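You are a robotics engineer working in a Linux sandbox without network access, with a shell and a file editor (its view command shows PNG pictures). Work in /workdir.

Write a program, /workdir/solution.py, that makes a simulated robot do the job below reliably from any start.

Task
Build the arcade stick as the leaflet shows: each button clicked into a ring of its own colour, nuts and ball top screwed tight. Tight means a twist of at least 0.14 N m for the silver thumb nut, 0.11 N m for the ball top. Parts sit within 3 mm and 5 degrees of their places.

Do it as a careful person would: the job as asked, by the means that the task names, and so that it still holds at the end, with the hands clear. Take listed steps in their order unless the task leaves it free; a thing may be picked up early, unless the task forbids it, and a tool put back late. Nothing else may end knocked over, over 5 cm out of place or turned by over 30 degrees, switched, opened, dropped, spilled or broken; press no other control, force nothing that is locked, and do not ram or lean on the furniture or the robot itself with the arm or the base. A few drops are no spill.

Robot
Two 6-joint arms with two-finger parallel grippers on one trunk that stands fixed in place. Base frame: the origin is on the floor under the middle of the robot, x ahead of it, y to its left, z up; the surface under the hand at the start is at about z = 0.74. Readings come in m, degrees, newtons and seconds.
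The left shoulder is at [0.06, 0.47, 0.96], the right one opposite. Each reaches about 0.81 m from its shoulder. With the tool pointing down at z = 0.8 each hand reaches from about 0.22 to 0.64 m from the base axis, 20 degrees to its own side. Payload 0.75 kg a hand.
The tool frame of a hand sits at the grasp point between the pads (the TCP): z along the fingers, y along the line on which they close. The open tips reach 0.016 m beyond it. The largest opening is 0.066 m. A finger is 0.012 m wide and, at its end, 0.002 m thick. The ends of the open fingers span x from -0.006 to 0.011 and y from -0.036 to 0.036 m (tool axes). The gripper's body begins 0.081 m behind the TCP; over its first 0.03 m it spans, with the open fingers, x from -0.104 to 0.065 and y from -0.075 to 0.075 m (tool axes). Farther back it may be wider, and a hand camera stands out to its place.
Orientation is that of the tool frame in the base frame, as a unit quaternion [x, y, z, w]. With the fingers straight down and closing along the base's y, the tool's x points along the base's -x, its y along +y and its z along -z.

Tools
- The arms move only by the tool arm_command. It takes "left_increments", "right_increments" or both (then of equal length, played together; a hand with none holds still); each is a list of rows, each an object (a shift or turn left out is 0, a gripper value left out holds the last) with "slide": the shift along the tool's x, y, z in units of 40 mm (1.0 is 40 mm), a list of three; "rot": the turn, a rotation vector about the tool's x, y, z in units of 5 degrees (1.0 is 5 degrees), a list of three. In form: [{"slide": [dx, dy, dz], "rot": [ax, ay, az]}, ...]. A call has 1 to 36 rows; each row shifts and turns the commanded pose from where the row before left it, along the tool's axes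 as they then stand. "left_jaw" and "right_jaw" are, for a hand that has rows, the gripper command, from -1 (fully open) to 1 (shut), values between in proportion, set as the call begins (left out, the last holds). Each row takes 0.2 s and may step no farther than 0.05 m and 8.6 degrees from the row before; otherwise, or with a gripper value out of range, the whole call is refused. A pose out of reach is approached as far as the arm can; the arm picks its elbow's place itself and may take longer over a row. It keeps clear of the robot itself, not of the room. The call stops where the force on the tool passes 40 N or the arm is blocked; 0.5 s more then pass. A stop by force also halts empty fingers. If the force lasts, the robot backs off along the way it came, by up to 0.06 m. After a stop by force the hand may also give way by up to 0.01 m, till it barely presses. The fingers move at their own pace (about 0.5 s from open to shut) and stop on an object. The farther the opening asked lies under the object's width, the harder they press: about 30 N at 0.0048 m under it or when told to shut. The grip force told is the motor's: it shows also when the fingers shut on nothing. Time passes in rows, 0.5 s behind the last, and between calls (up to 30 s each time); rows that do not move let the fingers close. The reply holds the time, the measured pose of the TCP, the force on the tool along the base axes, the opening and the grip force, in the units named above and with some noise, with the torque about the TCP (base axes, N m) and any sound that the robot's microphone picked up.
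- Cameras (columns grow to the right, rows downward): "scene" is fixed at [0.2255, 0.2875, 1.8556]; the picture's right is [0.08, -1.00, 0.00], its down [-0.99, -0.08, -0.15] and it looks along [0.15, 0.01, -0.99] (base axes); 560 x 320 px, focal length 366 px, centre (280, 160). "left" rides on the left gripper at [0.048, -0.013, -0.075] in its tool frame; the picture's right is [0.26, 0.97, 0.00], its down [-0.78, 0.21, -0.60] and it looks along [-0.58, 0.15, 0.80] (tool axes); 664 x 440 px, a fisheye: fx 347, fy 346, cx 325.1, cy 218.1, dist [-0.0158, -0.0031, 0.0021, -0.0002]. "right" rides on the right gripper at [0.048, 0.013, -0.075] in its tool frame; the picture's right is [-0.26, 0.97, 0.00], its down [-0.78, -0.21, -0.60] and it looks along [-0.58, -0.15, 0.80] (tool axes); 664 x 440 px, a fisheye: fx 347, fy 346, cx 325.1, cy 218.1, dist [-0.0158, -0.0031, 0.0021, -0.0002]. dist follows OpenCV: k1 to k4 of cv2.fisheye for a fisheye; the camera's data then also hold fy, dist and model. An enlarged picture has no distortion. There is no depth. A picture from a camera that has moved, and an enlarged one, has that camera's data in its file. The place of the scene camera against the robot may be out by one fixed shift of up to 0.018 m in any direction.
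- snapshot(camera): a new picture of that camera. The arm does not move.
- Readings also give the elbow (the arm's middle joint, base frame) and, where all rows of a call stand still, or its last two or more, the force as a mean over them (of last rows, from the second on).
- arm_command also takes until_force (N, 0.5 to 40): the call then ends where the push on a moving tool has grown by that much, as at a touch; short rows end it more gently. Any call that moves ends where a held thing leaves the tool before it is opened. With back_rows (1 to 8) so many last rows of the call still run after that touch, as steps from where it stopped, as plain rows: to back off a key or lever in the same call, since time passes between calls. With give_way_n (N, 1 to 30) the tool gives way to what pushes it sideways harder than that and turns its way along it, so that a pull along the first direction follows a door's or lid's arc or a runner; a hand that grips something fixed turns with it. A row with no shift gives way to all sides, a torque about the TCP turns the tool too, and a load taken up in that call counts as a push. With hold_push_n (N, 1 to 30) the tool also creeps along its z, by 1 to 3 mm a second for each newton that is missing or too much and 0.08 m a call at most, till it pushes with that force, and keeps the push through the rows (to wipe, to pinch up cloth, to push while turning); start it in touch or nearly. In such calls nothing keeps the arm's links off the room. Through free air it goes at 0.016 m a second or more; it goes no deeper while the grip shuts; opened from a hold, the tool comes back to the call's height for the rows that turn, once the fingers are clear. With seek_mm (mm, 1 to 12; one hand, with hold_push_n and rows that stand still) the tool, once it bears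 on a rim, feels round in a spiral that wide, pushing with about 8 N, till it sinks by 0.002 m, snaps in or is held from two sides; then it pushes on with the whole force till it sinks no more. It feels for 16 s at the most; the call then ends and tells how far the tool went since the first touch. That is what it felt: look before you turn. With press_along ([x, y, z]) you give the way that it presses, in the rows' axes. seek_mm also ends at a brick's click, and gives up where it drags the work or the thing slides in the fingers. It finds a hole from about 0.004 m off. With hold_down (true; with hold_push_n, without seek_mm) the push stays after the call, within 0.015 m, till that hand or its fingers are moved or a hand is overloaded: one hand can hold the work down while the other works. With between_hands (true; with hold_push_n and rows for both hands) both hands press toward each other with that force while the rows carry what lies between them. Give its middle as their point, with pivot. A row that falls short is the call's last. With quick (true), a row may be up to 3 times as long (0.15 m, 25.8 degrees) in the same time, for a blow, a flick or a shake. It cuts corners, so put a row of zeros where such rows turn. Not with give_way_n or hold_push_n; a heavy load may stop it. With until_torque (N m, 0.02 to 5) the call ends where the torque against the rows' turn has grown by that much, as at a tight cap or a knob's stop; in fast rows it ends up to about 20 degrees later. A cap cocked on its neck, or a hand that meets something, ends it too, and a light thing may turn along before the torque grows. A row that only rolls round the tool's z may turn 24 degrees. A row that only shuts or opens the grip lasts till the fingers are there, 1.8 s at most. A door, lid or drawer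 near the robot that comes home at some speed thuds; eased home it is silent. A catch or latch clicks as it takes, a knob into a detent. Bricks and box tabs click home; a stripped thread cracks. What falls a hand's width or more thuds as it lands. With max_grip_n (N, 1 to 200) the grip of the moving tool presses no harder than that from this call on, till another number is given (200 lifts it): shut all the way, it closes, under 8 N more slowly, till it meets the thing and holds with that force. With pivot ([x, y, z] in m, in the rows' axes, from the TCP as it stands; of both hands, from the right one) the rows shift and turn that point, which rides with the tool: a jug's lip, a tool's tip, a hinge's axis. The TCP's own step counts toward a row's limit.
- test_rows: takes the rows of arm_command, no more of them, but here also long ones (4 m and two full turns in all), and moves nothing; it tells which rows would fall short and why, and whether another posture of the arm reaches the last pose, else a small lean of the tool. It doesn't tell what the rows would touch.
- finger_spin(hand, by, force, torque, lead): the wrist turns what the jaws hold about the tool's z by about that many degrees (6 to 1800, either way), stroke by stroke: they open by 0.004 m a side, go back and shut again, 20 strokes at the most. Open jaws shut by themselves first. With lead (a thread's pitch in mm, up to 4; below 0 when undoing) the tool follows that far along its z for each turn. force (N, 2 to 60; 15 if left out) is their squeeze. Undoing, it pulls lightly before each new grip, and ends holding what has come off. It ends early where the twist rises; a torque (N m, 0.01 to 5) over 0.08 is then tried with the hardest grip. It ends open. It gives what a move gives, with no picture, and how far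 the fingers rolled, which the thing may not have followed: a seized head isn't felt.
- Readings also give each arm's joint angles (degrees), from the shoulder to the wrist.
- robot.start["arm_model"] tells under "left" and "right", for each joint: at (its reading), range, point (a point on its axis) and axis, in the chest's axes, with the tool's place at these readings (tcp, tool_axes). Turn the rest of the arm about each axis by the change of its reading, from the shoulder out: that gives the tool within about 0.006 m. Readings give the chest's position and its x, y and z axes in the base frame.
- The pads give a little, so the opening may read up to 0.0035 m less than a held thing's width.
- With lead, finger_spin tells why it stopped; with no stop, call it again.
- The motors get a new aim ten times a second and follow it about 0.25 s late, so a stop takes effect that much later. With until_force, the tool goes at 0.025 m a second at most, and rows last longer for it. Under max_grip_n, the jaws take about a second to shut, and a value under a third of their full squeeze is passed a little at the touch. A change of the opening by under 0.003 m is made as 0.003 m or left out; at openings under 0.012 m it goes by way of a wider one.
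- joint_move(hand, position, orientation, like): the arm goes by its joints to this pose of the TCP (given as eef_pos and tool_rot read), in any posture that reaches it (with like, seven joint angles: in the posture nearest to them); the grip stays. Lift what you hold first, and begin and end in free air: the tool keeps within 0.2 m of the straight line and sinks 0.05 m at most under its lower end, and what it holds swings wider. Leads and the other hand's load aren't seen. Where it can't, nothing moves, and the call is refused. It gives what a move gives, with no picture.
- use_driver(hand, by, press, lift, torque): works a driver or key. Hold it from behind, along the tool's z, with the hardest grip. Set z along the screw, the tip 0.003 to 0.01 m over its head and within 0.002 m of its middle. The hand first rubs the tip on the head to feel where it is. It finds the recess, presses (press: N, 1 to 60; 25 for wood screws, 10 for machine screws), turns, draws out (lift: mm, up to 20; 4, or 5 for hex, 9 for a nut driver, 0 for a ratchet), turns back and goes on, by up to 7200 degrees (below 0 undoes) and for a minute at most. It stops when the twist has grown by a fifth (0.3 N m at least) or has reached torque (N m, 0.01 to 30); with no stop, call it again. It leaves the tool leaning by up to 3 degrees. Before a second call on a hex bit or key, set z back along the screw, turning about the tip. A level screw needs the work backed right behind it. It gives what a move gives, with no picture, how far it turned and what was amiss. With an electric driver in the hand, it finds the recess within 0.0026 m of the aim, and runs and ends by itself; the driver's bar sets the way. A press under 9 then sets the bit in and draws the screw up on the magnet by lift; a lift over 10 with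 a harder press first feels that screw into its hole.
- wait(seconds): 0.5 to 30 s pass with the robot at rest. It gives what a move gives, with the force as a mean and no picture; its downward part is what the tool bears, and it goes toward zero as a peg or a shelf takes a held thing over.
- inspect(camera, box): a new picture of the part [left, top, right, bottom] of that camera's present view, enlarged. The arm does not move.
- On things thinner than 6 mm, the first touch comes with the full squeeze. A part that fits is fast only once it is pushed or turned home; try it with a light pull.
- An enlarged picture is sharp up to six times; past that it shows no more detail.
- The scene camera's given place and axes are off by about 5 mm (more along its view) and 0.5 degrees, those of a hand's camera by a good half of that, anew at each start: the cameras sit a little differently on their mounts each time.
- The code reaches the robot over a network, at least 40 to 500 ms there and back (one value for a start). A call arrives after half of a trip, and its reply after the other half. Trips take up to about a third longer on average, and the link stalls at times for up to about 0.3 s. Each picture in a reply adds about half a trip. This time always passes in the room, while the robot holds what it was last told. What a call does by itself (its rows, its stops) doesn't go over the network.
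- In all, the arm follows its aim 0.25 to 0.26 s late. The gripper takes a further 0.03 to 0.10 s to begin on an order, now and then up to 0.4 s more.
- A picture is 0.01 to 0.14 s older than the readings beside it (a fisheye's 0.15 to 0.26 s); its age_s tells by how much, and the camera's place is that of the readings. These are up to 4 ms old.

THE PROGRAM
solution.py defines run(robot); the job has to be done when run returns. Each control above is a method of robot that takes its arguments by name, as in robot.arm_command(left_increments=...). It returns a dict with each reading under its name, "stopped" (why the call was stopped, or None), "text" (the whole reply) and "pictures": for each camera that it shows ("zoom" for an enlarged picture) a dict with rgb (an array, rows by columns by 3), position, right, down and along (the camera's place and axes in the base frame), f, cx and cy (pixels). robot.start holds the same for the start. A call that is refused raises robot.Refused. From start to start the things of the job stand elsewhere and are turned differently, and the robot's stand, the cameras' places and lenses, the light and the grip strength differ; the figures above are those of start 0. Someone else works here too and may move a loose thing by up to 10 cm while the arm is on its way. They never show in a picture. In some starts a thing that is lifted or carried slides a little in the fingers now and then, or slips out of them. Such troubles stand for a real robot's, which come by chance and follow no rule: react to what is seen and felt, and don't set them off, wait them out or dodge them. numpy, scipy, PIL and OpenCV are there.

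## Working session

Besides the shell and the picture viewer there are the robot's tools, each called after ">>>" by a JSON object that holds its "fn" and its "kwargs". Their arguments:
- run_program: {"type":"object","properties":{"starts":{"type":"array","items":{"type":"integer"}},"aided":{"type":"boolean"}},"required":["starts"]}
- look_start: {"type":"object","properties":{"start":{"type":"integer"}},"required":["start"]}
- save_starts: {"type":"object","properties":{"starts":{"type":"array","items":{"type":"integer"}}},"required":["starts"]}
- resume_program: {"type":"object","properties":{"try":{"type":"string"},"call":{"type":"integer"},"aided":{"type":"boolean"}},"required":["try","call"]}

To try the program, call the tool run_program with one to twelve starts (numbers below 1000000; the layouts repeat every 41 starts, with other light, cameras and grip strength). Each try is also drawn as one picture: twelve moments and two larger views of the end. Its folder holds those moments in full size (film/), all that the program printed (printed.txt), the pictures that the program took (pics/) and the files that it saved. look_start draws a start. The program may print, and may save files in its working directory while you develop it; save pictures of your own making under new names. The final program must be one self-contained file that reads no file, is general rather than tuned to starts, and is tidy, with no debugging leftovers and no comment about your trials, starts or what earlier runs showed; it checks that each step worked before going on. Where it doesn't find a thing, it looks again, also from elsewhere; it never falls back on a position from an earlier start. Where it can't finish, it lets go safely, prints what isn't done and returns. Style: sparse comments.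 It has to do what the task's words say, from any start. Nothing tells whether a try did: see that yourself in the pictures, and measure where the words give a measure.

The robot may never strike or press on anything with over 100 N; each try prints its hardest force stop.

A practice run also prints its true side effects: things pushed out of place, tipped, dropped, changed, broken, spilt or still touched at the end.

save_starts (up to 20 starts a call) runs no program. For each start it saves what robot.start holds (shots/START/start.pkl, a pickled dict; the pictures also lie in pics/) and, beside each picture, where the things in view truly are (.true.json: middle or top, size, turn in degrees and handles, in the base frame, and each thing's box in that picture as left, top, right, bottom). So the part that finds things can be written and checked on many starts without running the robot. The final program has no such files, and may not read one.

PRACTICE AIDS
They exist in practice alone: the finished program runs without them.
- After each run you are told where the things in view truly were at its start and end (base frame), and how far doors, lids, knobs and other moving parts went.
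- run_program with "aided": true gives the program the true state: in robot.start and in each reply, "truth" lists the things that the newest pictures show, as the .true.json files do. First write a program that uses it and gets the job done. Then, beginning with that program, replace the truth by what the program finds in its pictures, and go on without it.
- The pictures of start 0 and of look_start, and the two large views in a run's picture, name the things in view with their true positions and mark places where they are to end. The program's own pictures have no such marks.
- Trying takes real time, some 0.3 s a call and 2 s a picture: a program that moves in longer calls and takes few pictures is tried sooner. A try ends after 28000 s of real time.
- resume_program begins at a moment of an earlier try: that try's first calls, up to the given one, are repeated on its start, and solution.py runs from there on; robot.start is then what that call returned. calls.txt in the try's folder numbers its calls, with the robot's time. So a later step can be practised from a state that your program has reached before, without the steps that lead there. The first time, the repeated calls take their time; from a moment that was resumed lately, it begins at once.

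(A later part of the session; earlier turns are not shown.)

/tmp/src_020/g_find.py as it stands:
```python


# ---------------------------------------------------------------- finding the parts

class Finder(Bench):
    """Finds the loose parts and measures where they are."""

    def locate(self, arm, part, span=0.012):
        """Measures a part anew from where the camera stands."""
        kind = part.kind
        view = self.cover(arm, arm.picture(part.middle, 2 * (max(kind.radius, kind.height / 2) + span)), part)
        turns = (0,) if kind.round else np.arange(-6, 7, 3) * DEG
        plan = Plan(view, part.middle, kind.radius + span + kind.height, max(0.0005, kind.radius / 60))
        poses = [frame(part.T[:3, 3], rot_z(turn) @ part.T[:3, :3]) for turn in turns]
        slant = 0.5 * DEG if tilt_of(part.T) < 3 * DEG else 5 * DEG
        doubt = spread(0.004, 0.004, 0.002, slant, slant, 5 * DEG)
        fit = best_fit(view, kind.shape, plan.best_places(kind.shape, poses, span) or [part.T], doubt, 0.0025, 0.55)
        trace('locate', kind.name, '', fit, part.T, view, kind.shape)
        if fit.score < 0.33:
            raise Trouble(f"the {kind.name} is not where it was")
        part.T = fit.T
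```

```bash
cd /workdir; cat src/c_models.py src/e_arm.py
```

```text
# ---------------------------------------------------------------- the hand and the parts (mm)

FINGER_TIP = [(8.6, 0, 16), (-1.35, 0, 16), (8.6, 2, 16), (-1.35, 2, 16)]
FINGER_WAIST = [(15.8, 3.6, -20), (-14.2, 3.6, -20), (15.8, 17.8, -20), (-14.2, 17.8, -20)]
FINGER_BASE = [(x, y, z) for x, z in ((16, -20), (-15, -20), (28, -33), (32, -45), (30, -81), (-30, -81))
               for y in (4 - z / 20, 28)]


def fingers(width, grow=0.0):
    """The two fingers at an opening, in the tool's axes."""
    shape = Shape(pitch=1.0, skin=0.15 - grow)
    for side in (-1, 1):
        def at(points):
            return (np.array(points, float) + (0, width / MM / 2, 0)) * (1, side, 1)
        shape.solids += [Hull(at(FINGER_TIP + FINGER_WAIST)), Hull(at(FINGER_BASE))]
        near, far, outer, far_base, outer_base = at(FINGER_TIP[:3] + [(-21.3, 5.56, -40), FINGER_WAIST[2]])
        shape.line(near, far, (0, -side, 0), -1).line(far, far_base, (0, -side, 0), -1)
        shape.line(outer, outer_base, (1, 0, 1), -1)
    return shape


@functools.lru_cache(maxsize=64)
def hand_points(width):
    """Points all over the fingers and the near side of the hand, in the tool's axes."""
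    parts = [grid(range(-104, 66, 12), range(-75, 76, 15), [-81]), grid(range(42, 91, 12), range(-36, 37, 12), [-58]),
             grid([-140, 90], range(-40, 41, 20), [-150])]
    for z in (16, 12, 8, 3, -3, -10, -17, -25, -33, -42, -52, -65):
        back, front, inner, outer = (np.interp(-z, (-16, 20, 45, 81), values) for values in (
            (-1.4, -14.2, -23, -30), (8.6, 15.8, 32, 32), (0, 3.6, 6, 8), (2, 17.8, 28, 42)))
        across = np.linspace(inner, outer, 3) + width / MM / 2
        parts.append(grid(np.linspace(back, front, 5), np.r_[across, -across], [z]))
    return np.vstack(parts) * MM


RIM, FLOOR, PANEL_TOP = 50, 4, 54
STUDS = [(-66, 116), (66, 116), (-66, -116), (66, -116)]
SHAFT, WEIGHT_SEAT, BOARD_SEAT = (0, 78), (-33, -40), (34, -40)
RINGS = [(15, 16), (-27, 16), (25, -22), (-17, -22), (25, -60), (-17, -60), (19, -98), (-23, -98)]


def rib(shape, a, b, inward, top, thickness, bevel):
    """A white rib on the case's floor, from the line a-b of its inner face."""
    a, b, inward = (np.array([*v, 0.0]) for v in (a, b, inward))
    profile = [inward * u + UP * z for u, z in
               ((0, top - bevel), (-thickness, top), (-bevel, top), (0, FLOOR), (-thickness, FLOOR))]
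    shape.solids.append(Hull([end + corner for end in (a, b) for corner in profile]))
    shape.line(a + profile[0], b + profile[0], inward, 1).line(a + profile[1], b + profile[1], -inward, 1)


def case_shape():
    shape = Shape(pitch=2.5).rect((-80, 80), (-130, 130), RIM).rect((-77, 77), (-127, 127), RIM)
    (px, py), (wx, wy), (bx, by) = SHAFT, WEIGHT_SEAT, BOARD_SEAT
    for s in (-1, 1):
        shape.block((s * 80, s * 77), (-130, 130), (0, RIM)).block((-80, 80), (s * 130, s * 127), (0, RIM))
        rib(shape, (px + s * 26.4, py - 26.4), (px + s * 26.4, py + 26.4), (-s, 0), 16, 4.2, 2.1)
        rib(shape, (px - 26.4, py + s * 26.4), (px + 26.4, py + s * 26.4), (0, -s), 16, 4.2, 2.1)
        rib(shape, (wx - 17.6, wy + s * 55.6), (wx + 17.6, wy + s * 55.6), (0, -s), 9.8, 3.2, 1.6)
        rib(shape, (bx + s * 12, by - 20), (bx + s * 12, by + 20), (-s, 0), 7.7, 3, 0)
        shape.circle(5, 7.7, (bx, by + s * 33), 1)
        for t in (-1, 1):
            rib(shape, (wx + s * 17.6, wy + t * 20), (wx + s * 17.6, wy + t * 55.6), (-s, 0), 9.8, 3.2, 1.6)
            shape.line((s * 80, t * 130, 2), (s * 80, t * 130, RIM))
    for at in STUDS:
        shape.cylinder(3, (RIM, 65), at, rims=())
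        shape.solids.append(Hull([(*(r[:2] * 7 + at), z) for r in ring(8) for z in (FLOOR, RIM)]))
    return shape


def panel_shape(bottom=0):
    top, outline = bottom + 4, ((-80, 80), (-130, 130))
    shape = Shape(pitch=2.5).rect(*outline, top, 1).rect(*outline, bottom)
    for at in RINGS:
        shape.circle(18.5, top, at, -1).circle(15.8, top, at, 1)
    for at in STUDS:
        shape.circle(3.3, top, at, -1)
    return shape.circle(10, top, SHAFT, -1).block(*outline, (bottom, top))


def board_shape():
    shape = Shape(1).box((-40, 40), (-19, 19), (0, 1.6)).box((-22, 22), (-7, 7), (1.6, 14.6))
    return shape.rect((-19, 19), (-3, 3), 14.6, -1).circle(2.7, 1.6, (-33, 0)).circle(2.7, 1.6, (33, 0))


def lever_shape():
    shape = Shape(1).box((-26, 26), (-26, 26), (0, 32)).cylinder(11, (32, 42))
    return shape.cylinder(4.5, (42, 85), rims=(1,)).cylinder(3, (85, 93), rims=())


def nut_shape():
    shape = Shape(0.6).cylinder(7, (0.5, 4.3), rims=()).cylinder(6.5, (0, 0.5), rims=(0,)).cylinder(10.8, (4.3, 14))
    return shape.circle(3.85, 0, polarity=-1).circle(3.85, 14, polarity=-1).knurl(10.8, (4.8, 13.5), 24)


def button_shape():
    shape = Shape(0.8).circle(12.5, 0).cylinder(14.6, (2.5, 20.1), rims=(0,), rounded=True)
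    shape.cylinder(16.5, (20.1, 23.4), rounded=True).cylinder(12.1, (23.4, 29), rims=(1,), rounded=True)
    shape.solids.append(Hull(np.vstack([ring(24) * 12.5, ring(24) * 14.6 + 2.5 * UP, ring(12) * 8 + 29.5 * UP])))
    return shape


class Grasp:
    """The tool's frame T in a part's axes, from where the pads touch, how far the tips go past that and the width
    between them (mm), the way the fingers close, and the tool's pitch about that line and slant to it (degrees).
    A part that rights itself when let go may be set down askew by `tip`, which keeps the hand off the ground."""

    def __init__(self, touch, depth, width, pitch, slant=0, heading=0.0, off_axis=2.5, drawback=0, askew=0):
        self.width, self.pad = width * MM, np.array([off_axis, 0, 16 - depth]) * MM
        self.touch = np.array(touch) * MM + UP * self.width * abs(np.sin(slant * DEG)) / 4
        R = rot_z(heading * DEG) @ rot([slant * DEG, 0, 0]) @ rot_y(pitch * DEG) @ DOWN
        self.T, self.slanted = frame(self.touch - R @ self.pad, R), slant != 0
        askew = np.clip(abs(pitch) - 25, 0, askew)
        self.tip = frame(self.touch, rot_y(-np.sign(pitch) * askew * DEG)) @ frame(-self.touch)
        self.drawback = drawback + self.slanted + askew / 30


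def grasps(touch, depth, width, pitches=range(-50, 51, 10), slants=(0,), **options):
    return [Grasp(touch, depth, width, pitch, slant, **options) for pitch in pitches for slant in slants]


class Kind:
    """A sort of part: its grasps, makeshift ones that only serve to move it, its colours (None for grey), in how many
    turns it looks alike, the tilts in degrees at which it may have come to rest, the heights of stands that it may lie
    on, and the share of its edges that a fit has to find."""

    def __init__(self, name, shape, proper, makeshift=(), colours=(None,), turns=24, tilts=(), stands=(), passing=0.36,
                 mass=0.0):
        self.name, self.shape, self.grasps, self.makeshift = name, shape, proper, list(makeshift)
        self.colours, self.tilts, self.stands, self.passing = colours, tilts, stands, passing
        self.mass, self.round = mass, turns > 4
        self.turns = np.array([frame(R=rot_z(2 * np.pi * k / turns)) for k in range(turns)])
        self.corners = np.vstack([solid.corners for solid in shape.solids])
        self.points = np.vstack([self.corners, shape.samples[::2, :3]])
        self.radius, self.height = np.hypot(*self.corners.T[:2]).max(), self.corners[:, 2].max()
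        self.girth = self.corners[:, :2].max(0).min()
        self.reach = 0.0 if self.round else 0.7 * self.radius

    def alike(self, T):
        """The poses in which it looks as in T; a round part has a level y axis in the first."""
        if self.round and tilt_of(T) > 3 * DEG:
            T = frame(T[:3, 3], rot_z(np.arctan2(T[1, 2], T[0, 2])) @ rot_y(tilt_of(T)))
        return T @ self.turns

    def resting(self, spot, R):
        """Its pose when it is turned by R and lies on a spot."""
        middle = R @ UP * min(self.height / 2, 0.016)
        return frame(spot - [*middle[:2], (self.corners @ R[2]).min()], R)


CASE, LID = case_shape(), panel_shape(RIM)
CASE_BLOCK = Shape().block((-82, 82), (-132, 132), (0, PANEL_TOP))
EASEL = Shape()
EASEL.solids.append(Hull([(x, y, z) for x, z in ((232, 0), (410, 300), (600, 300), (600, 0)) for y in (-310, 150)]))
ASLANT, ALL_ROUND, STEEP = (-30, -15, 0, 15, 30), range(-135, 136, 15), range(-30, 31, 5)
PANEL = Kind("panel", panel_shape(), grasps((-1, -3, 2), 8, 22, heading=-40.1), turns=1, mass=0.2)
BOARD = Kind("board", board_shape(), grasps((0, 0, 10), 4.5, 14),
             grasps((0, 0, 10), 4.5, 14, ASLANT, (-32, -24, -16, -8, 8, 16, 24, 32)), ["green"], 2, [13])
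WEIGHT = Kind("weight", Shape(1.5).box((-55, 55), (-17, 17), (0, 16)), grasps((0, 0, 10), 4, 34),
              grasps((0, 0, 10), 4, 34, ASLANT, (-18, -12, -6, 6, 12, 18))
              + grasps((42, 0, 12), 2.5, 34, (-32, -20, 0, 20, 32), range(-16, 17, 4), drawback=3), turns=2, tilts=[8], mass=0.47)
LEVER = Kind("lever unit", lever_shape(), grasps((0, 0, 23), 6, 52),
             grasps((0, 0, 25), 5, 52, ASLANT, (-8, 8)) + grasps((0, 0, 18), 8, 52, ALL_ROUND, askew=22),
             turns=4, tilts=[10, 90], mass=0.1)
NUT = Kind("nut", nut_shape(), grasps((0, 0, 9), 5, 21.2, STEEP, off_axis=0), grasps((0, 0, 9), 4, 21.2, ALL_ROUND, askew=22),
           tilts=[20, 50, 70, 90, 130, 180], passing=0.26)
BUTTON = Kind("button", button_shape(), grasps((0, 0, 21.7), 6, 33), grasps((0, 0, 21.7), 6, 33, ALL_ROUND, askew=22),
              ["red", "yellow", "green", "blue"], tilts=[18, 50, 84, 115, 180])
WASHER = Kind("washer", Shape(0.8).cylinder(20, (0, 3)).circle(5.4, 3),
              grasps((0, 0, 1.5), 4.5, 40) + grasps((0, 0, 1.5), 1.5, 40, (-5, 0, 5), drawback=4),
              tilts=[15], stands=[0.012])
SLEEVE = Kind("sleeve", Shape(0.5).cylinder(7.53, (0, 29)).circle(5.7, 29), grasps((0, 0, 19), 6, 14.8),
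              grasps((0, 0, 14.5), 3.5, 14.8, ALL_ROUND, askew=12), ["orange"], tilts=[70, 90])
BALL = Kind("ball top", Shape(0.8).ball(17.1, 17), grasps((0, 0, 17), 8, 34.2, off_axis=1.5), colours=["red"],
            passing=0.5)
COUNTS = {PANEL: 1, BOARD: 1, WEIGHT: 1, LEVER: 1, NUT: 4, BUTTON: 8, WASHER: 1, SLEEVE: 1, BALL: 1}


# ---------------------------------------------------------------- the arms

_, SHOULDER, ELBOW, _, BEND, ROLL = np.eye(6)
WRIST = np.array([0, 0, 0, 1, 1, 1])


class Trouble(Exception):
    """A step that did not work out."""


class Arm:
    """Moves one arm in true coordinates, making up for the droop and the friction of its joints."""

    DROOP = np.array([0, 0.17, 0.13, 0.1, 0.3, 0]) * DEG
    FRICTION = np.array([0.1, 0.06, 0.3, 0.11, 0.1, 0.12]) * DEG
    LOAD_FRICTION = np.array([0, 0.08, 0, 0, 0, 0]) * DEG
    OPEN = 0.066

    def __init__(self, robot, hand):
        self.robot, self.hand = robot, hand
        self.chain = Chain(robot.start, hand)
        self.lens = robot.start["pictures"][hand]
        self.geometry = Geometry(self.chain, inv(tool_frame(robot.start, hand)) @ camera_frame(self.lens))
        self.parked = False
        self.held = self.grasp = self.grip = self.pressed = None
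        self.slack, self.borne, self.heard, self.mat_tints = np.zeros(6), 0.0, "", []
        self.note(robot.start)

    def note(self, reply):
        self.reply, self.stopped = reply, reply.get("stopped")
        self.q = self.chain.read(reply)
        self.width = reply[self.hand + "_gripper_width"]
        self.lift = reply[self.hand + "_wrist_force"][2]
        self.twist = -float(tool_frame(reply, self.hand)[:3, 2] @ reply[self.hand + "_ft_torque"])
        self.heard += reply.get("heard") or ""

    @property
    def load(self):
        return self.held.kind.mass if self.held else 0.0

    @property
    def T(self):
        return self.geometry.tool(self.q, self.load)

    @property
    def empty(self):
        """Whether the fingers have closed on what they should be holding."""
        return self.width < self.grasp.width - 0.006

    @property
    def aim(self):
        return self.q if self.pressed is None else self.pressed

    def strain(self, q, load):
        """By how many N m the shoulder's load is above what it lifts with ease."""
        return self.chain.gravity(q, load)[1] - 11.0

    def body(self, opening=0.0):
        """Points on the hand and on what it holds, in the tool's axes."""
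        points = hand_points(max(self.width, opening))
        return np.vstack([points, apply(self.grip, self.held.kind.points)]) if self.held else points

    def joints(self, T):
        q = self.geometry.joints(T, self.load)
        if q is None:
            raise Trouble("a pose is out of reach")
        return q

    def spare_reach(self, T):
        wrist = T[..., :3, 3] - self.chain.hand * T[..., :3, 2]
        span = norm(self.chain.upper) + self.chain.fore
        return span - np.linalg.norm(wrist - apply(self.geometry.base, self.chain.shoulder), axis=-1)

    def within_reach(self, T):
        """T, drawn toward the shoulder as far as it has to be."""
        inward = unit((self.chain.shoulder - T[:3, 3]) * [1, 1, 0])
        return frame(T[:3, 3] + 1.3 * max(0.0, 0.004 - self.spare_reach(T)) * inward, T[:3, :3])

    def motors(self, q, load):
        return q - self.DROOP * self.chain.gravity(q, load)

    def play(self, q):
        return self.FRICTION + self.LOAD_FRICTION * np.abs(self.chain.gravity(q, self.load))

    def lose_track(self):
        self.slack, self.pressed, self.borne = np.zeros(6), None, self.load

    def send(self, rows, opening=None, **options):
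        if opening is not None:
            options[self.hand + "_jaw"] = float(np.clip(1 - 2 * opening / self.OPEN, -1, 1))
        for first in range(0, len(rows), 36):
            self.note(self.robot.arm_command(**{self.hand + "_increments": rows[first:first + 36]}, **options))
            if self.stopped:
                self.lose_track()
                return False
        return True

    def follow(self, way, rest=0, push=None, ease=False, **options):
        """Sends a row for each of the joint readings on the way; False if the call was stopped.

        With a `push` in newtons the way's end stays the aim, reached or not, and the hand bears down that much
        more. With `ease` the joints end in the middle of their play."""
        motors = self.motors(self.aim, self.borne)
        rows, aim = [], self.chain.forward(motors + self.play(motors) * self.slack)
        limit = 2.9 if options.get("quick") else 0.97
        loads = np.linspace(self.borne, self.load - (push or 0) / 9.81, len(way) + 1)[1:]
        for q, load in zip(way, loads if push else np.full(len(way), self.load)):
            motors, before = self.motors(q, load), motors
            self.slack = np.clip(self.slack + (motors - before) / (0.03 * DEG), -1, 1) * (not ease)
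            step = gap(self.chain.forward(motors + self.play(motors) * self.slack), aim)
            parts = int(max(norm(step[:3]) / 0.05, norm(step[3:]) / (8.6 * DEG)) / limit) + 1
            for _ in range(parts):
                R, aim = aim[:3, :3], nudged(aim, step / parts)
                rows.append({"slide": (step[:3] @ R / parts / 0.04).tolist(),
                             "rot": (step[3:] @ R / parts / (5 * DEG)).tolist()})
        self.pressed, self.borne, self.parked = None if push is None else way[-1], loads[-1], False
        return self.send(rows + [{"slide": [0, 0, 0]}] * rest, **options)

    def way(self, poses, stride=0.02, turn=8 * DEG, q=None):
        """Joint readings from here through the poses, with a soft start and a halt at each."""
        way, q = [], self.q if q is None else q
        for T in poses:
            goal = self.joints(T)
            step = gap(self.chain.forward(goal), self.chain.forward(q))
            size = max(norm(step[:3]) / stride, norm(step[3:]) / turn, abs(goal[5] - q[5]) / turn)
            shares = np.r_[0.4, np.ones(int(size)), 0.4].cumsum() if size > 0.4 else np.ones(1)
            way += self.chain.between(q, goal, shares / shares[-1])[:-1] + [goal] * (1 + (size > 1))
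            q = goal
        return way

    def go(self, *poses, stride=0.02, **options):
        if not self.follow(self.way(poses, stride), **options):
            raise Trouble(f"the {self.hand} arm was stopped: {self.stopped}")

    def glide(self, q, rows, **options):
        return self.follow(list(np.linspace(self.aim, q, rows + 1)[1:]), **options)

    def set_fingers(self, opening, **options):
        self.send([{"slide": [0, 0, 0]}] * 3, opening, **options)

    def slopes(self, point):
        """How a point on the tool shifts and how the tool turns about the vertical with each joint."""
        return self.chain.jacobian(self.geometry.true_joints(self.q, self.load), point)[[0, 1, 2, 5]]

    def fine_step(self, point, miss):
        """The change of the shoulder's pitch and of the wrist that makes up for a small miss."""
        step, joints = np.zeros(6), [1, 3, 4, 5]
        step[joints] = np.linalg.solve(self.slopes(point)[:, joints], miss[[0, 1, 2, 5]])
        return step * (np.abs(step) > 0.08 * DEG)

    def settle(self, T, ride, across, along, radius=0.0):
        """Brings a frame that rides with the tool to T; the last bit is left to the joints that stick least."""
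        for _ in range(6):
            now = self.T @ ride
            miss = gap(T, now)
            if abs(miss[2]) > 0.008 or norm(miss[:2]) > 0.004 or norm(miss[3:5]) * max(radius, 0.07) > 0.002:
                self.go(T @ inv(ride), stride=0.012)
            elif abs(miss[2]) > along:
                self.follow([self.q + self.fine_step(now[:3, 3], miss)])
            elif norm(miss[:2]) + abs(miss[5]) * radius > across:
                self.follow([self.q + 0.85 * self.fine_step(now[:3, 3], miss * [1, 1, 0, 0, 0, 1]) * WRIST])
            else:
                return True
        return False

    def line_up(self, T, ride, across, radius):
        """Sets the wrist so that the shoulder alone can lower a frame to T; by how much it will miss."""
        for left in range(4, -1, -1):
            now = self.T @ ride
            miss, drop = gap(T, now), self.slopes(now[:3, 3])[:, 1]
            rest = miss[[0, 1, 2, 5]] - drop * miss[2] / drop[2]
            if not left or norm(rest[:2]) + abs(rest[3]) * radius < across:
                return -rest[:2]
            self.follow([self.q + 0.85 * self.fine_step(now[:3, 3], miss) * WRIST])

    def shoulder_step(self, height):
        return SHOULDER * height / self.slopes(self.T[:3, 3])[2, 1]

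    def dip(self, depth):
        """Lowers the aim by the shoulder alone."""
        return self.glide(self.aim + self.shoulder_step(-depth), 2, push=0)

    def rise(self, height):
        """Stops pressing and lifts the tool by the shoulder alone."""
        return self.follow([np.where(SHOULDER, self.q, self.aim) + self.shoulder_step(height)])

    @property
    def roll(self):
        """The last joint's angle, clockwise as seen from the wrist."""
        return self.chain.side * self.aim[5]

    def stance(self, point, spare=0.006):
        """The most upright way in which the tool gets to a point."""
        outward = point - self.chain.shoulder
        for lean in np.arange(0, 50, 1.5) * DEG:
            R = rot_z(np.arctan2(outward[1], outward[0])) @ rot_y(-lean) @ DOWN
            if self.spare_reach(backed(frame(point, R), 0.01)) > spare:
                break
        return R

    def turn(self, angle, **options):
        """Rolls the hand by its last joint alone."""
        goal = self.aim + ROLL * self.chain.side * angle
        return self.glide(goal, int(abs(angle) / (22 * DEG)) + 1, quick=True, **options)

    def press(self, T, push, stride=0.004):
        """Goes to T or as near as it can get, and bears down."""
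        way = self.way([T], stride, q=self.pressed)
        return self.follow(way + way[-1:] * int(1 + push / 8), 1, push)

    def relax(self):
        self.follow([self.q], ease=True)

    def picture(self, point=None, size=0.0):
        """A view from the hand's camera: all of it, or an enlarged square round a point."""
        camera = self.T @ self.geometry.mount
        if point is None:
            reply = self.robot.snapshot(camera=self.hand)
        else:
            reply = self.robot.inspect(camera=self.hand, box=View(self.lens, camera).box_round(point, size))
        self.heard += reply.get("heard") or ""
        view = View(reply["pictures"][self.hand if point is None else "zoom"], camera)
        view.posture = self.q, self.load
        return view

    def tints(self, rgb):
        """Tints in this hand's pictures, against the mat's."""
        return tint(rgb) - np.median(self.mat_tints, 0)
```

```bash
cd /workdir; cat src/f_bench.py src/g_find.py
```

```text
# ---------------------------------------------------------------- the bench

class Part:
    """A part as last seen; once it is built in, `seat` is its place in the case's axes."""

    def __init__(self, kind, T, colour=None):
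        self.kind, self.T, self.colour, self.seat = kind, T, colour, None

    @property
    def middle(self):
        return apply(self.T, self.kind.height / 2 * UP)


class Terrain:
    """Heights over the bench, with every solid grown sideways by a margin."""

    CELL, CORNER, SIZE = 0.002, np.array([-0.2, -1.1]), (650, 1100)

    def __init__(self, solids, ground, margin):
        heights = np.full(self.SIZE, ground, np.float32)
        for corners in sorted(solids, key=lambda corners: corners[:, 2].max()):
            outline = cv2.convexHull(self.cells(corners)[:, ::-1].copy())
            cv2.fillConvexPoly(heights, outline, max(ground, float(corners[:, 2].max())))
        span = 2 * round(margin / self.CELL) + 1
        self.heights = cv2.dilate(heights, cv2.getStructuringElement(cv2.MORPH_ELLIPSE, (span, span)))

    @classmethod
    def cells(cls, points):
        return np.round((points[..., :2] - cls.CORNER) / cls.CELL).astype(np.int32)

    @classmethod
    def index(cls, points):
        return tuple(np.moveaxis(np.clip(cls.cells(points), 0, np.array(cls.SIZE) - 1), -1, 0))

    def clearance(self, points):
        return float((points[:, 2] - self.heights[self.index(points)]).min())


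class Bench:
    """Both arms, their calibration, the things around them, and safe ways between those."""

    TABLE, MAT = 0.745, 0.008
    # The side wall, the back wall and the leaflet's stand, in the case's axes.
    KEEP_OUT = [grid((-1, 1), (0.625, 1.5), [1]), grid((0.59, 1), (-1.5, 1.5), [1])] + [
        grid((0.23 + 0.6 * z, 0.6), (-0.3, 0.14), [z + 0.025]) for z in np.arange(0, 0.3, 0.025)]

    def __init__(self, robot):
        self.robot = robot
        self.arms = [Arm(robot, hand) for hand in HANDS]
        self.calibration = Calibration(arm.geometry for arm in self.arms)
        self.case = self.site = None
        self.parts = []

    @property
    def ground(self):
        return self.case.T[2, 3] - 0.002 if self.case else self.TABLE

    @property
    def lid(self):
        """The panel, once it lies on the case."""
        return next((part for part in self.parts if part.kind is PANEL and part.seat is not None), None)

    def loose(self, kind=None, colour=None):
        held = [arm.held for arm in self.arms]
        return [part for part in self.parts if part.seat is None and part not in held
                and kind in (None, part.kind) and colour in (None, part.colour)]

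    def things(self, without=None):
        held = [arm.held for arm in self.arms]
        things = [(part.kind.shape, part.T) for part in self.parts if part is not without and part not in held]
        return things + ([(CASE, self.case.T)] if self.case and without is not self.case else [])

    def terrain(self, margin, without=None, ground=None, trunk=0.152):
        solids = [apply(T, solid.corners) for shape, T in self.things(without) for solid in shape.solids]
        solids += [apply(self.site, corners) for corners in self.KEEP_OUT] if self.case else []
        return Terrain(solids + [grid((-0.2, trunk), (-0.55, 0.55), [1.2])], ground or self.ground, margin)

    def travel(self, arm, T, opening=None, headroom=0.012):
        """Up as far as needed, across, and down to T."""
        for other in self.arms:
            if other is not arm and not other.parked and T is not None:
                self.travel(other, None)
        home = frame([0.275, arm.chain.shoulder[1] * (0.95 if arm.hand == "left" else 0.8), 1.0], DOWN)
        goal, start = home if T is None else arm.within_reach(T), arm.T
        opening = None if arm.held else opening
        body, terrain = arm.body(opening or 0), self.terrain(headroom, trunk=0.115)
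        if norm(gap(goal, start)[:2]) > 0.03:
            tallest = LEVER.height if self.loose(LEVER) and not arm.held else BALL.height
            terrain.heights = np.maximum(terrain.heights, self.ground + tallest)
        floor = min(start[2, 3], goal[2, 3]) if self.case else 1.0
        for via, height in itertools.product(([], [home]), floor + np.arange(0, 0.3, 0.012)):
            poses = [arm.within_reach(lifted(P, max(0.0, height - P[2, 3]))) for P in (start, *via, goal)]
            if any(arm.geometry.joints(P) is None for P in poses[1:]):
                continue
            if arm.geometry.joints(poses[0]) is None:
                poses = poses[1:]
            across = arm.way(poses[1:], 0.012, 6 * DEG, arm.joints(poses[0])) or [arm.joints(poses[0])]
            if all(terrain.clearance(apply(arm.geometry.tool(q), body)) > headroom for q in across):
                break
        else:
            raise Trouble("no free way")
        ends = [P for P, near in ((poses[0], start), (poses[-1], goal)) if norm(gap(P, near)) > 0.001]
        poses = [P for P in poses if any(P is end for end in ends) or not (P is poses[0] or P is poses[-1])] + [goal]
        heavy = arm.load > 0.15
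        stride, turn = (0.02, 8 * DEG) if heavy else (0.03, 14 * DEG) if arm.held else (0.05, 18 * DEG)
        if not arm.follow(arm.way(poses, stride, turn), 1, opening=opening, quick=not heavy):
            raise Trouble(f"the {arm.hand} arm was stopped on its way: {arm.stopped}")
        arm.parked = T is None

    def viewpoints(self, arm, point, distance):
        """Poses from which the camera sees a point between the fingers, with the sight line's lean and the joints."""
        sight = DOWN @ unit([-0.45, -0.12 * arm.chain.side, 0.88])
        terrain, body = self.terrain(0.04), hand_points(arm.OPEN)[::3]
        outward = unit((point - arm.chain.shoulder) * [1, 1, 0])
        leans = [(0, 0)] + list(itertools.product((15, 30, 45, 60), (0, -45, 45, -100, 100, 180)))
        for (lean, side), turn in itertools.product(np.array(leans) * DEG, np.arange(0, 360, 20) * DEG):
            along = np.sin(lean) * rot_z(side) @ outward - np.cos(lean) * UP
            R = swing(-UP, along) @ rot_z(turn) @ swing(sight, -UP) @ DOWN
            T = frame(point - along * distance / np.cos(lean) ** 0.7 - R @ arm.geometry.mount[:3, 3], R)
            if R[2, 2] < -0.6 and T[0, 3] > 0.22 and arm.chain.side * T[1, 3] < 0.1:
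                q = arm.geometry.joints(T, spare=0.015)
                if q is not None and abs(q[3]) < 55 * DEG and terrain.clearance(apply(T, body)) > 0.04:
                    yield T, lean, q

    def look_at(self, arm, point, distance):
        """Takes the camera to a near view of a point from well above."""
        options = list(self.viewpoints(arm, point, distance))
        if options:
            self.travel(arm, min(options, key=lambda o: 4 * o[1] + np.abs(o[2] - arm.q).max())[0], arm.OPEN)
        return bool(options)

    def nearer_arm(self, point):
        return min(self.arms, key=lambda arm: norm(point - arm.chain.shoulder))

    def cover(self, arm, view, without=None):
        """Brings a view up to date with the calibration and with what may hide a thing in it."""
        tool = arm.geometry.tool(*view.posture)
        view.T, view.blockers = tool @ arm.geometry.mount, [(fingers(arm.width, 0.7), tool)] + self.things(without)
        if arm.held and arm.held is not without:
            view.blockers.append((arm.held.kind.shape, tool @ arm.grip))
        return view

    @staticmethod
    def seek(view, shape, guess, span, turns=(0,), grain=0.002):
        """The best fit of a shape within `span` of a guess."""
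        extent = np.abs(shape.samples[:, :2]).max()
        plan = Plan(view, guess[:3, 3] + UP * shape.samples[:, 2].mean(), span + 1.3 * extent, grain)
        poses = [frame(guess[:3, 3], rot_z(turn) @ guess[:3, :3]) for turn in turns]
        doubt = spread(0.02, 0.02, 0.015, 4 * DEG, 4 * DEG, 6 * DEG)
        return best_fit(view, shape, plan.best_places(shape, poses, span) or [guess], doubt, 4 * grain, 0.6, 20)

    def sight(self, arm, view):
        """Fits the case in a view and improves the calibration by it."""
        self.cover(arm, view, self.case)
        doubt = self.calibration.doubt(arm.geometry, view.posture, self.case.T[:3, 3], self.case)
        span = 3 * np.sqrt(np.trace(doubt[:3, :3])) + 0.2 * np.sqrt(doubt[5, 5])
        if span > 0.015:
            fit = self.seek(view, CASE, self.case.T, min(span + 0.01, 0.08), np.arange(-9, 10, 3) * DEG)
        else:
            fit = best_fit(view, CASE, [self.case.T], 4 * doubt, max(span / 2, 0.002), 0.6)
        trace('sight', arm.hand, 'span %.0f' % (span * 1e3), fit, self.case.T, view, CASE)
        good = fit.score > 0.42 and fit.count > 200
        if good:
            self.calibration.add(arm.geometry, view, fit, self.case)
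            self.site = self.case.T
            beside = apply(fit.T, grid((-0.125, -0.11, 0.11), np.linspace(-0.13, 0.13, 9), [0]))
            arm.mat_tints += list(tint(view.sample(view.project(beside[view.sees(beside)]), 2)))
        return good

    def track_case(self, arm, view, T=None, doubt=None, span=0.015):
        """Where a view shows the case, given where it is expected, and the doubt that is left."""
        T = self.case.T if T is None else T
        doubt = spread(1.5 * MM, 1.5 * MM, 1.2 * MM, 0.2 * DEG, 0.2 * DEG, 0.4 * DEG) if doubt is None else doubt
        shape = LID if self.lid else CASE
        fit = best_fit(self.cover(arm, view, self.lid or self.case), shape, [T], doubt, 0.004, 0.55)
        if fit.count > 60 and fit.score < 0.42:
            turns = np.arange(-4, 4.1, 2 * min(1, 0.015 / span)) * DEG * span / 0.015
            fit = max(fit, self.seek(view, shape, T, span, turns), key=lambda fit: fit.score)
        trace('track', arm.hand, '', fit, T, view, shape)
        if fit.count > 150 and fit.score < 0.3:
            raise Trouble("the case is not where it was")
        if fit.count < 60 or fit.score < 0.42:
            return T, doubt
        self.case.T = frame([*fit.T[:2, 3], self.case.T[2, 3]], rot_z(yaw_of(fit.T)))
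        for part in self.parts:
            part.T = part.T if part.seat is None else self.case.T @ part.seat
        return fit.T, np.linalg.inv(np.linalg.inv(doubt) + fit.information) + 2 * Calibration.FLOOR

    def sight_fingers(self, arm):
        view = arm.picture()
        fit = fit_shape(view, fingers(arm.width), arm.T, spread(*[4 * MM] * 3, *[0.3 * DEG] * 3), 0.005)
        trace('fingers', arm.hand, '', fit, arm.T)
        if fit.score > 0.6:
            self.calibration.add(arm.geometry, view, fit)
        return self.cover(arm, view)

    def find_case(self):
        arm = self.arms[0]
        for y, height in ((0.22, 0.42), (0.1, 0.36), (0.33, 0.36), (0.0, 0.42)):
            middle = np.array([0.44, y, self.TABLE])
            self.look_at(arm, middle, height)
            view = self.sight_fingers(arm)
            rough = self.seek(view, CASE, frame(middle), 0.25, np.arange(-12, 13, 4) * DEG, 0.003)
            trace('rough', '', '', rough, frame(middle), view, CASE)
            view = self.cover(arm, arm.picture(rough.T[:3, 3], 0.36))
            fit = self.seek(view, CASE, rough.T, 0.02, np.arange(-4, 5, 2) * DEG)
            trace('case', '', '', fit, frame(middle), view, CASE)
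            if fit.score > 0.5 and fit.count > 250:
                level = frame([*fit.T[:2, 3], self.TABLE], rot_z(yaw_of(fit.T)))
                self.case = Landmark(level, spread(0.05, 0.05, 0.01, 0.05 * DEG, 0.05 * DEG, 10 * DEG))
                self.calibration.add(arm.geometry, view, fit, self.case)
                self.site = self.case.T
                return
        raise Trouble("the case was not found")

    def calibrate(self, arm):
        """Looks at the case from the poses that tell the most about the arm's errors."""
        sighted, tried = 0, []
        for _ in range(14):
            middle = self.case.T[:3, 3] + 0.02 * UP
            options = [o for distance in (0.26, 0.31, 0.36) for o in self.viewpoints(arm, middle, distance)
                       if all(np.abs(o[2] - q).max() > 12 * DEG for q in tried)]

            def worth(option):
                doubt = self.calibration.doubt(arm.geometry, (option[2], 0.0), middle, self.case)
                news = np.linalg.slogdet(doubt)[1] if sighted else 0.0
                return news - 3 * option[1] - 0.3 * np.abs(option[2] - arm.q).max() + 3 * abs(option[0][1, 0])

            if not options:
                break
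            T, _, q = max(options, key=worth)
            tried.append(q)
            self.travel(arm, T, arm.OPEN)
            if sighted < 2:
                self.sight_fingers(arm)
            sighted += self.sight(arm, arm.picture(middle, 0.3))
            if sighted == 7:
                break
        if sighted < 4:
            raise Trouble(f"the {arm.hand} arm could not be calibrated")


# ---------------------------------------------------------------- finding the parts

def grown(mask, cells):
    return ndimage.binary_dilation(mask, iterations=cells)


def oddities(tints, seen):
    """Where neither the mat nor the table shows."""
    red, blue = np.moveaxis(tints, -1, 0)
    odd = ((red > 0.105) | (red < -0.22) | (blue > 0.17)) & seen
    return ndimage.binary_fill_holes(odd | ndimage.binary_closing(odd, iterations=2))


class Finder(Bench):
    """Finds the loose parts, keeps their list up to date, and maps the heights of the bare mat and table."""

    def __init__(self, robot):
        super().__init__(robot)
        self.levels = np.full(Terrain.SIZE, np.nan, np.float32)
        self.strangers = []

    def missing(self):
        return [kind for kind, count in COUNTS.items() if sum(part.kind is kind for part in self.parts) < count]

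    def on_bench(self, points):
        x, y, _ = np.moveaxis(apply(inv(self.site), points), -1, 0)
        return (x > -0.2) & (x < np.where((y > -0.31) & (y < 0.15), 0.228, 0.37)) & (np.abs(y) < 0.6)

    def on_case(self, point):
        return bool(np.all(np.abs(apply(inv(self.case.T), point)[:2]) < (0.08, 0.13)))

    def level_at(self, spot):
        """The height of the bare ground that is nearest to a spot."""
        for radius in np.arange(0.01, 0.08, 0.004):
            levels = self.levels[Terrain.index(spot + radius * ring(24))]
            if np.isfinite(levels).sum() > 12:
                return np.nanmedian(levels)
        return self.ground

    def notice(self, arm, sure=None):
        """Takes a picture, forgets parts that are gone from it and adds those that are new; the view."""
        view = self.cover(arm, arm.picture())
        loose = [part for part in self.loose() if part.kind is not PANEL]
        view.blockers = [(fingers(arm.width, 1.5), arm.T), (CASE_BLOCK, self.case.T), (EASEL, self.site)] + [
            (part.kind.shape, part.T) for part in self.parts if part not in loose]
        height = view.eye[2] - self.ground
        plan = Plan(view, view.eye - UP * (height - 0.008), 1.2 * height, 0.0015)
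        seen = plan.seen & self.on_bench(plan.points) & (unit(view.eye - plan.points)[..., 2] > 0.62)
        tints = arm.tints(plan.rgb)
        odd = oddities(tints, seen)
        self.map_ground(plan, seen, odd, tints[..., 1] < -0.14)
        known = np.zeros_like(odd)
        for part in loose:
            patch = plan.silhouette(part.kind.shape, part.T)
            faded = patch.sum() > 40 and seen[patch].mean() > 0.6 and odd[patch & seen].mean() < 0.35
            if faded and part is not sure and self.measure(arm, part, span=0.006).score < part.kind.passing:
                trace('gone', part.kind.name, part.middle)
                self.parts.remove(part)
            else:
                known |= patch
        self.sort_out(arm, plan, seen, odd & ~grown(known, 3))
        return view

    def map_ground(self, plan, seen, odd, table):
        light = np.clip(40 * np.log(plan.rgb.sum(-1) + 24), 0, 255).astype(np.uint8)
        busy = grown(odd | (light < cv2.medianBlur(light, 15) - 12), 1)[seen]
        level, eye = self.ground - self.MAT * table[seen], plan.view.eye
        rays = plan.points[seen] - eye
        self.levels[Terrain.index(eye + rays * ((level - eye[2]) / rays[:, 2])[:, None])] = np.where(busy, np.nan, level)

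    def vacate(self, part):
        """Maps the ground that a part and its shadow have covered."""
        level, reach = self.level_at(part.middle), np.arange(-1, 1, 0.02) * (part.kind.radius + 0.02)
        if apply(part.T, part.kind.corners)[:, 2].min() < level + 0.006:
            cells = Terrain.index(part.middle + grid(reach, reach, [0]))
            self.levels[cells] = np.nan_to_num(self.levels[cells], nan=level)

    def sort_out(self, arm, plan, seen, odd):
        """Goes through the patches that no known part accounts for, the thickest first."""
        for _ in range(30):
            depth = ndimage.distance_transform_edt(odd) * plan.grain
            girth, peak = depth.max(), np.unravel_index(depth.argmax(), depth.shape)
            if girth < 0.0055:
                return
            cores = ndimage.label(depth > 0.7 * girth)[0]
            core = cores == cores[peak]
            patch = (ndimage.distance_transform_edt(~core) * plan.grain < girth) & odd
            spot, odd = plan.points[core].mean(0), odd & ~grown(patch, 2)
            colour = colour_name(arm.tints(plan.rgb[patch]))
            dark = plan.rgb[patch].mean() < 0.5 * np.median(plan.rgb[grown(patch, 8) & ~patch].mean(-1))
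            kinds = [kind for kind in COUNTS if (colour in kind.colours or colour is None and kind in (BOARD, SLEEVE))
                     and 0.62 < girth / kind.girth < 1.65 and not (kind is NUT and dark)
                     and sum(part.kind is kind and part.seat is not None for part in self.parts) < COUNTS[kind]
                     and (kind is not PANEL or PANEL in self.missing())]
            hidden = 1 - seen[grown(patch, 2) & ~patch].mean()
            if PANEL in self.missing() and not colour and not dark and girth > 0.012 and hidden > 0.1:
                kinds = [PANEL]
            tries = sum(norm(spot - other) < 0.01 for other in self.strangers)
            if not kinds or hidden > (0.9 if PANEL in kinds else 0.35) or tries > (hidden < 0.15) * 2:
                continue
            ground = np.r_[spot[:2], self.level_at(spot)]
            part = self.find_panel(arm, plan.view, ground) if PANEL in kinds else self.identify(arm, kinds, ground)
            trace('patch', ground.round(3), 'girth %.1f' % (girth * 1e3), colour, 'dark' * int(dark), 'hidden %.2f' % hidden, '->', part and part.kind.name)
            if part:
                self.register(part)
                odd &= ~grown(plan.silhouette(part.kind.shape, part.T), 3)
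            else:
                self.strangers.append(spot)

    def register(self, part):
        """Adds a part to the list, in place of what it shows to be out of date."""
        kind = part.kind
        for other in self.loose():
            offset = apply(inv(part.T), other.middle)[:2]
            same = other.kind is kind and (COUNTS[kind] == 1 or norm(other.middle - part.middle) < 1.5 * kind.girth)
            if same or not kind.round and np.all(np.abs(offset) < kind.corners[:, :2].max(0)):
                self.parts.remove(other)
        self.parts.append(part)

    def find_panel(self, arm, view, spot):
        guess = frame([*spot[:2], self.ground + 0.02])
        fit = self.seek(self.cover(arm, view), PANEL.shape, guess, 0.15, np.arange(0, 360, 5) * DEG, 0.003)
        trace('panel', '', '', fit, guess, view, PANEL.shape)
        if fit.score > 0.28 and fit.count > 300:
            fit = self.measure(arm, Part(PANEL, fit.T), 2 * DEG)
            if fit.score > 0.45 and fit.count > 300:
                return Part(PANEL, frame(fit.T[:3, 3], rot_z(yaw_of(fit.T))) if tilt_of(fit.T) < 3 * DEG else fit.T)

    def identify(self, arm, kinds, spot, span=0.014):
        """The part that a closer look at a spot shows, if it is of one of the kinds."""
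        extent = max(max(kind.radius, kind.height / 2) for kind in kinds)
        view = self.cover(arm, arm.picture(spot + 0.01 * UP, 2 * (extent + span)))
        plan, best = Plan(view, spot + 0.01 * UP, 2 * extent + span, 0.001), (0.0, None)
        tints = arm.tints(plan.rgb)
        odd = oddities(tints, plan.seen)
        for tipped, kind in itertools.product((False, True), kinds):
            if tipped and (best[0] > 0.17 or not kind.tilts):
                continue
            fit = self.fit_resting(view, kind, spot, span, tipped)
            outline = plan.silhouette(kind.shape, fit.T)
            inside, beside = outline & plan.seen, grown(outline, 5) & ~grown(outline, 2) & plan.seen
            whole = fit.count > 0.6 * len(kind.shape.outline(apply(inv(fit.T), view.eye)))
            if not (whole and inside.any() and beside.any()) or tipped and kind.round and tilt_of(fit.T) < 11 * DEG:
                continue
            filled = 0.55 if self.on_case(spot) else odd[inside].mean() - odd[beside].mean()
            merit = fit.score - kind.passing - 0.04 * tipped - 0.5 * max(0.0, 0.55 - filled)
            colour = colour_name(tints[inside])
            trace('  ident', kind.name, 'tilt %.0f filled %.2f merit %.2f %s' % (tilt_of(fit.T) / DEG, filled, merit, colour), fit, frame(spot, fit.T[:3, :3]), view, kind.shape)
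            if merit > best[0] and colour in kind.colours:
                best = merit, Part(kind, fit.T, colour)
        return best[1]

    def fit_resting(self, view, kind, spot, span, tipped):
        """The best fit of a part that stands, or else lies, within `span` of a spot."""
        span += 0.4 * kind.reach
        plan = Plan(view, spot + 0.01 * UP, span + 1.3 * max(kind.radius, kind.height), kind.shape.pitch * 0.7 * MM)
        if tipped:
            headings = np.arange(0, 360, 15 if kind.round else 8) * DEG
            groups = [[kind.resting(spot, rot_z(heading) @ rot([tilt * DEG, 0, 0]))
                       for heading in headings[:1 if tilt == 180 else None]] for tilt in kind.tilts]
        else:
            spins = [0] if kind.round else np.arange(0, 360 / len(kind.turns), 5) * DEG
            levels = [spot[2]] if self.on_case(spot) else self.ground + np.array([0, -self.MAT, *kind.stands])
            groups = [[kind.resting(np.r_[spot[:2], level], rot_z(spin)) for spin in spins] for level in levels]
        starts = [T for poses in groups for T in plan.best_places(kind.shape, poses, span) or poses[:1]]
        slant = (10 if tipped else 0.5) * DEG
        return best_fit(view, kind.shape, starts, spread(0.005, 0.005, 0.004, slant, slant, 10 * DEG), 0.003, 0.55, 3)

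    def survey(self, enough, near, distance):
        """Looks over the bench from a point outward, till it has seen enough."""
        spots = apply(self.site, grid(np.arange(-0.18, 0.36, 0.04), np.arange(-0.56, 0.57, 0.04), [0]))
        spots, self.strangers = spots[self.on_bench(spots)], []
        while not enough():
            spots = spots[self.terrain(0.002).heights[Terrain.index(spots)] < self.ground + 0.02]
            if not len(spots):
                break
            apart = np.linalg.norm(spots[:, None] - spots, axis=-1)
            x, y, _ = np.abs(apply(inv(self.site), spots)).T
            worth = (apart < 0.35 * distance) @ np.where((x < 0.2) & (y < 0.46), 1, 0.15)
            best = np.argmax(np.log(worth) - np.linalg.norm((spots - near)[:, :2], axis=1) / 0.2)
            near, done = spots[best], apart[best] < 0.045
            arm = self.nearer_arm(near)
            if self.look_at(arm, near, distance):
                view = self.notice(arm)
                clear = np.mean([view.sees(spots + 0.035 * side) for side in ring(8)], 0) > 0.7
                done |= clear & view.sees(spots) & (unit(view.eye - spots)[:, 2] > 0.72)
            trace('survey', arm.hand, apply(inv(self.site), near).round(2), 'left', (~done).sum(), [k.name for k in self.missing()])
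            spots = spots[~done]

    def search_case(self, kind, near):
        """Looks for a part that has fallen into the case or onto the panel."""
        level = PANEL_TOP if self.lid else FLOOR
        spots = apply(self.case.T, grid((-52, 0, 52), (-104, -52, 0, 52, 104), [level]) * MM)
        for spot in sorted(spots, key=lambda spot: norm(spot - near)):
            arm = self.nearer_arm(spot)
            part = self.look_at(arm, spot, 0.22) and self.identify(arm, [kind], spot, 0.036)
            if part and all(norm((other.middle - part.middle)[:2]) > 0.014 for other in self.parts
                            if other.kind.round or other.kind is kind):
                return self.register(part)

    def measure(self, arm, part, slant=0.5 * DEG, span=0.012):
        """Fits a part anew from where the camera stands."""
        kind = part.kind
        view = self.cover(arm, arm.picture(part.middle, 2 * (max(kind.radius, kind.height / 2) + span)), part)
        turns = (0,) if kind.round else np.arange(-6, 7, 3) * DEG
        plan = Plan(view, part.middle, kind.radius + span + kind.height, kind.shape.pitch * 0.7 * MM)
        poses = [frame(part.T[:3, 3], rot_z(turn) @ part.T[:3, :3]) for turn in turns]
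        slant = slant if tilt_of(part.T) < 3 * DEG else 5 * DEG
        doubt = spread(0.004, 0.004, 0.003, slant, slant, 5 * DEG)
        fit = best_fit(view, kind.shape, plan.best_places(kind.shape, poses, span) + [part.T], doubt, 0.0025, 0.55)
        trace('measure', kind.name, '', fit, part.T, view, kind.shape)
        return fit

    def confirm(self, arm, part):
        """Brings a part's place, and what lies round it, up to date from a hand that hovers over it."""
        fit = self.measure(arm, part)
        if fit.score < part.kind.passing:
            self.parts.remove(part)
            self.strangers = []
            self.notice(arm)
            raise Trouble(f"the {part.kind.name} is not where it was")
        part.T = fit.T
        self.notice(arm, part)
        if part not in self.parts:
            raise Trouble(f"the {part.kind.name} shows in two places")
```

```bash
cd /workdir; cat dev/t_part.py dev/t_full.py; cat /tmp/dbg3.py; cat /tmp/dbg.py; cat dev/sub.py; cat dev/build.sh
```

```text
exec(open('/workdir/dev/t_full.py').read())
_put=Builder.put_in
_offer=Builder.offer
def offer(s,arm,seat,entry,pose):
    if arm.held.kind is BALL and not LOG.extra.get('seen'):
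        LOG.extra['seen']=1
        for _ in range(1): v=arm.picture(apply(arm.T@arm.grip,[0,0,.0]),0.1)
    return _offer(s,arm,seat,entry,pose)
Builder.offer=offer
def test(robot):
    b=Builder(robot); b.places=[p for p in b.places if p.kind not in (NUT,BUTTON)]; finish(b,b.build)
_fill=Builder.fill
def fill(s,place):
    checkpoint(s); trace('=====',place); _fill(s,place)
Builder.fill=fill
_recover=Builder.recover
def recover(s):
    trace('TROUBLE',traceback.format_exc().strip().split('\n')[-1]); LOG.troubles.append(traceback.format_exc().strip().split(': ')[-1]); _recover(s)
Builder.recover=recover
def finish(b,go):
    LOG.troubles=[]
    try: go()
    except Trouble as e: trace('GIVE UP',e)
    finally:
        checkpoint(b); b.withdraw(); LOG.snapshot(camera='scene'); LOG.say('done %d/19'%sum(p.done for p in b.places),LOG.troubles[:6])
def test(robot):
    b=Builder(robot); finish(b,b.build)
src=open('/workdir/dev/mock.py').read().replace("os.makedirs('/tmp/m'",'''
_d=Builder.drag
def dr(s,arm):
    body,t=arm.body(),s.terrain(0.005, ground=s.ground - 0.03)
    print('case',s.case.T[:3,3],'tool',arm.T.round(2),file=sys.stderr)
    for d in ((0,0),(0,.06),(0,.09),(0,.11),(0,.13),(.01,.11),(.02,.11)):
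        T=nudged(arm.T,np.r_[d,0,0,0,0]); P=apply(T,body); c=P[:,2]<t.heights[Terrain.index(P)]; print(d,c.sum(),arm.spare_reach(T).round(3),body[c][:2].round(3),P[c][:2].round(3),t.heights[Terrain.index(P[c][:2])],file=sys.stderr)
    os._exit(0)
Builder.drag=dr
_nm=Builder.next_move
def nm(s,part,*a):
    try: return _nm(s,part,*a)
    except Trouble:
        arm=s.arms[0]; t=s.terrains(part)[1]; print(yaw_of(part.T)/DEG,file=sys.stderr)
        for g in WEIGHT.makeshift[30:]:
            for P in WEIGHT.alike(part.T):
                T=P@g.T; B=hand_points(.041); W=apply(T,B); c=W[:,2]-t.heights[Terrain.index(W)]; sp=min(arm.spare_reach(T),arm.spare_reach(backed(T,.02)))
                if sp>-.003 and c.min()>-.008: print((lambda q:q is not None and np.degrees(q).round())(arm.geometry.joints(T,spare=.005)),t.clearance(apply(backed(T,.025),B)).__round__(3),(rotvec(g.T[:3,:3]@DOWN)/DEG).round(),'spare %.3f clear %.3f low %.4f'%(sp,c.min(),W[:,2].min()-part.T[2,3]),B[c.argmin()],W[c.argmin()].round(3),file=sys.stderr)
        os._exit(0)
Builder.next_move=nm
os.makedirs('/tmp/m\'''')
exec(src)
src=open('/workdir/dev/mock.py').read().replace("os.makedirs('/tmp/m'",'''
_nm=Builder.next_move
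def nm(s,part,goal,rise,fussy,drag):
    try: return _nm(s,part,goal,rise,fussy,drag)
    except Trouble:
        k=part.kind; t=s.terrains(part); ch=list(itertools.product(s.arms,k.grasps+k.makeshift))
        a,b=s.costs(k,ch,part.T,t),s.costs(k,ch,goal,t,rise)
        print(k.name,tilt_of(part.T)/DEG,part.T[:3,3],'case',s.case.T[:3,3],'start',[(ch[i][0].hand[0],int(i%(len(ch)//2)),round(float(a[i]),1)) for i in np.flatnonzero(np.isfinite(a))],'end',[(ch[i][0].hand[0],int(i%(len(ch)//2)),round(float(b[i]),1)) for i in np.flatnonzero(np.isfinite(b))],len(s.resting_places(part)),file=sys.stderr); os._exit(0)
Builder.next_move=nm
_rec=Builder.recover
def rec(s):
    if 'out of reach' in traceback.format_exc(): print(traceback.format_exc(),file=sys.stderr); os._exit(0)
    _rec(s)
Builder.recover=rec
os.makedirs('/tmp/m\'''')
exec(src)
def sub(f,*pairs):
    f='/workdir/src/'+[x for x in __import__('os').listdir('/workdir/src') if x.startswith(f)][0]; s=open(f).read()
    for a,b in pairs:
        assert a in s,(f,a)
        s=s.replace(a,b)
    open(f,'w').write(s)
def cut(f,a,b):
    s=open('/workdir/src/'+[x for x in __import__('os').listdir('/workdir/src') if x.startswith(f)][0]).read(); i=s.index(a); return s[i:s.index(b,i)]
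#!/bin/bash
# build.sh [test file]: concatenates src (and a dev test) into solution.py
cd /workdir; cat src/[a-y]_*.py > solution.py
if [ -n "$1" ]; then cat dev/logged.py "$1" >> solution.py; else cat src/z_*.py >> solution.py; fi
python3 -m py_compile solution.py && wc -l solution.py
```

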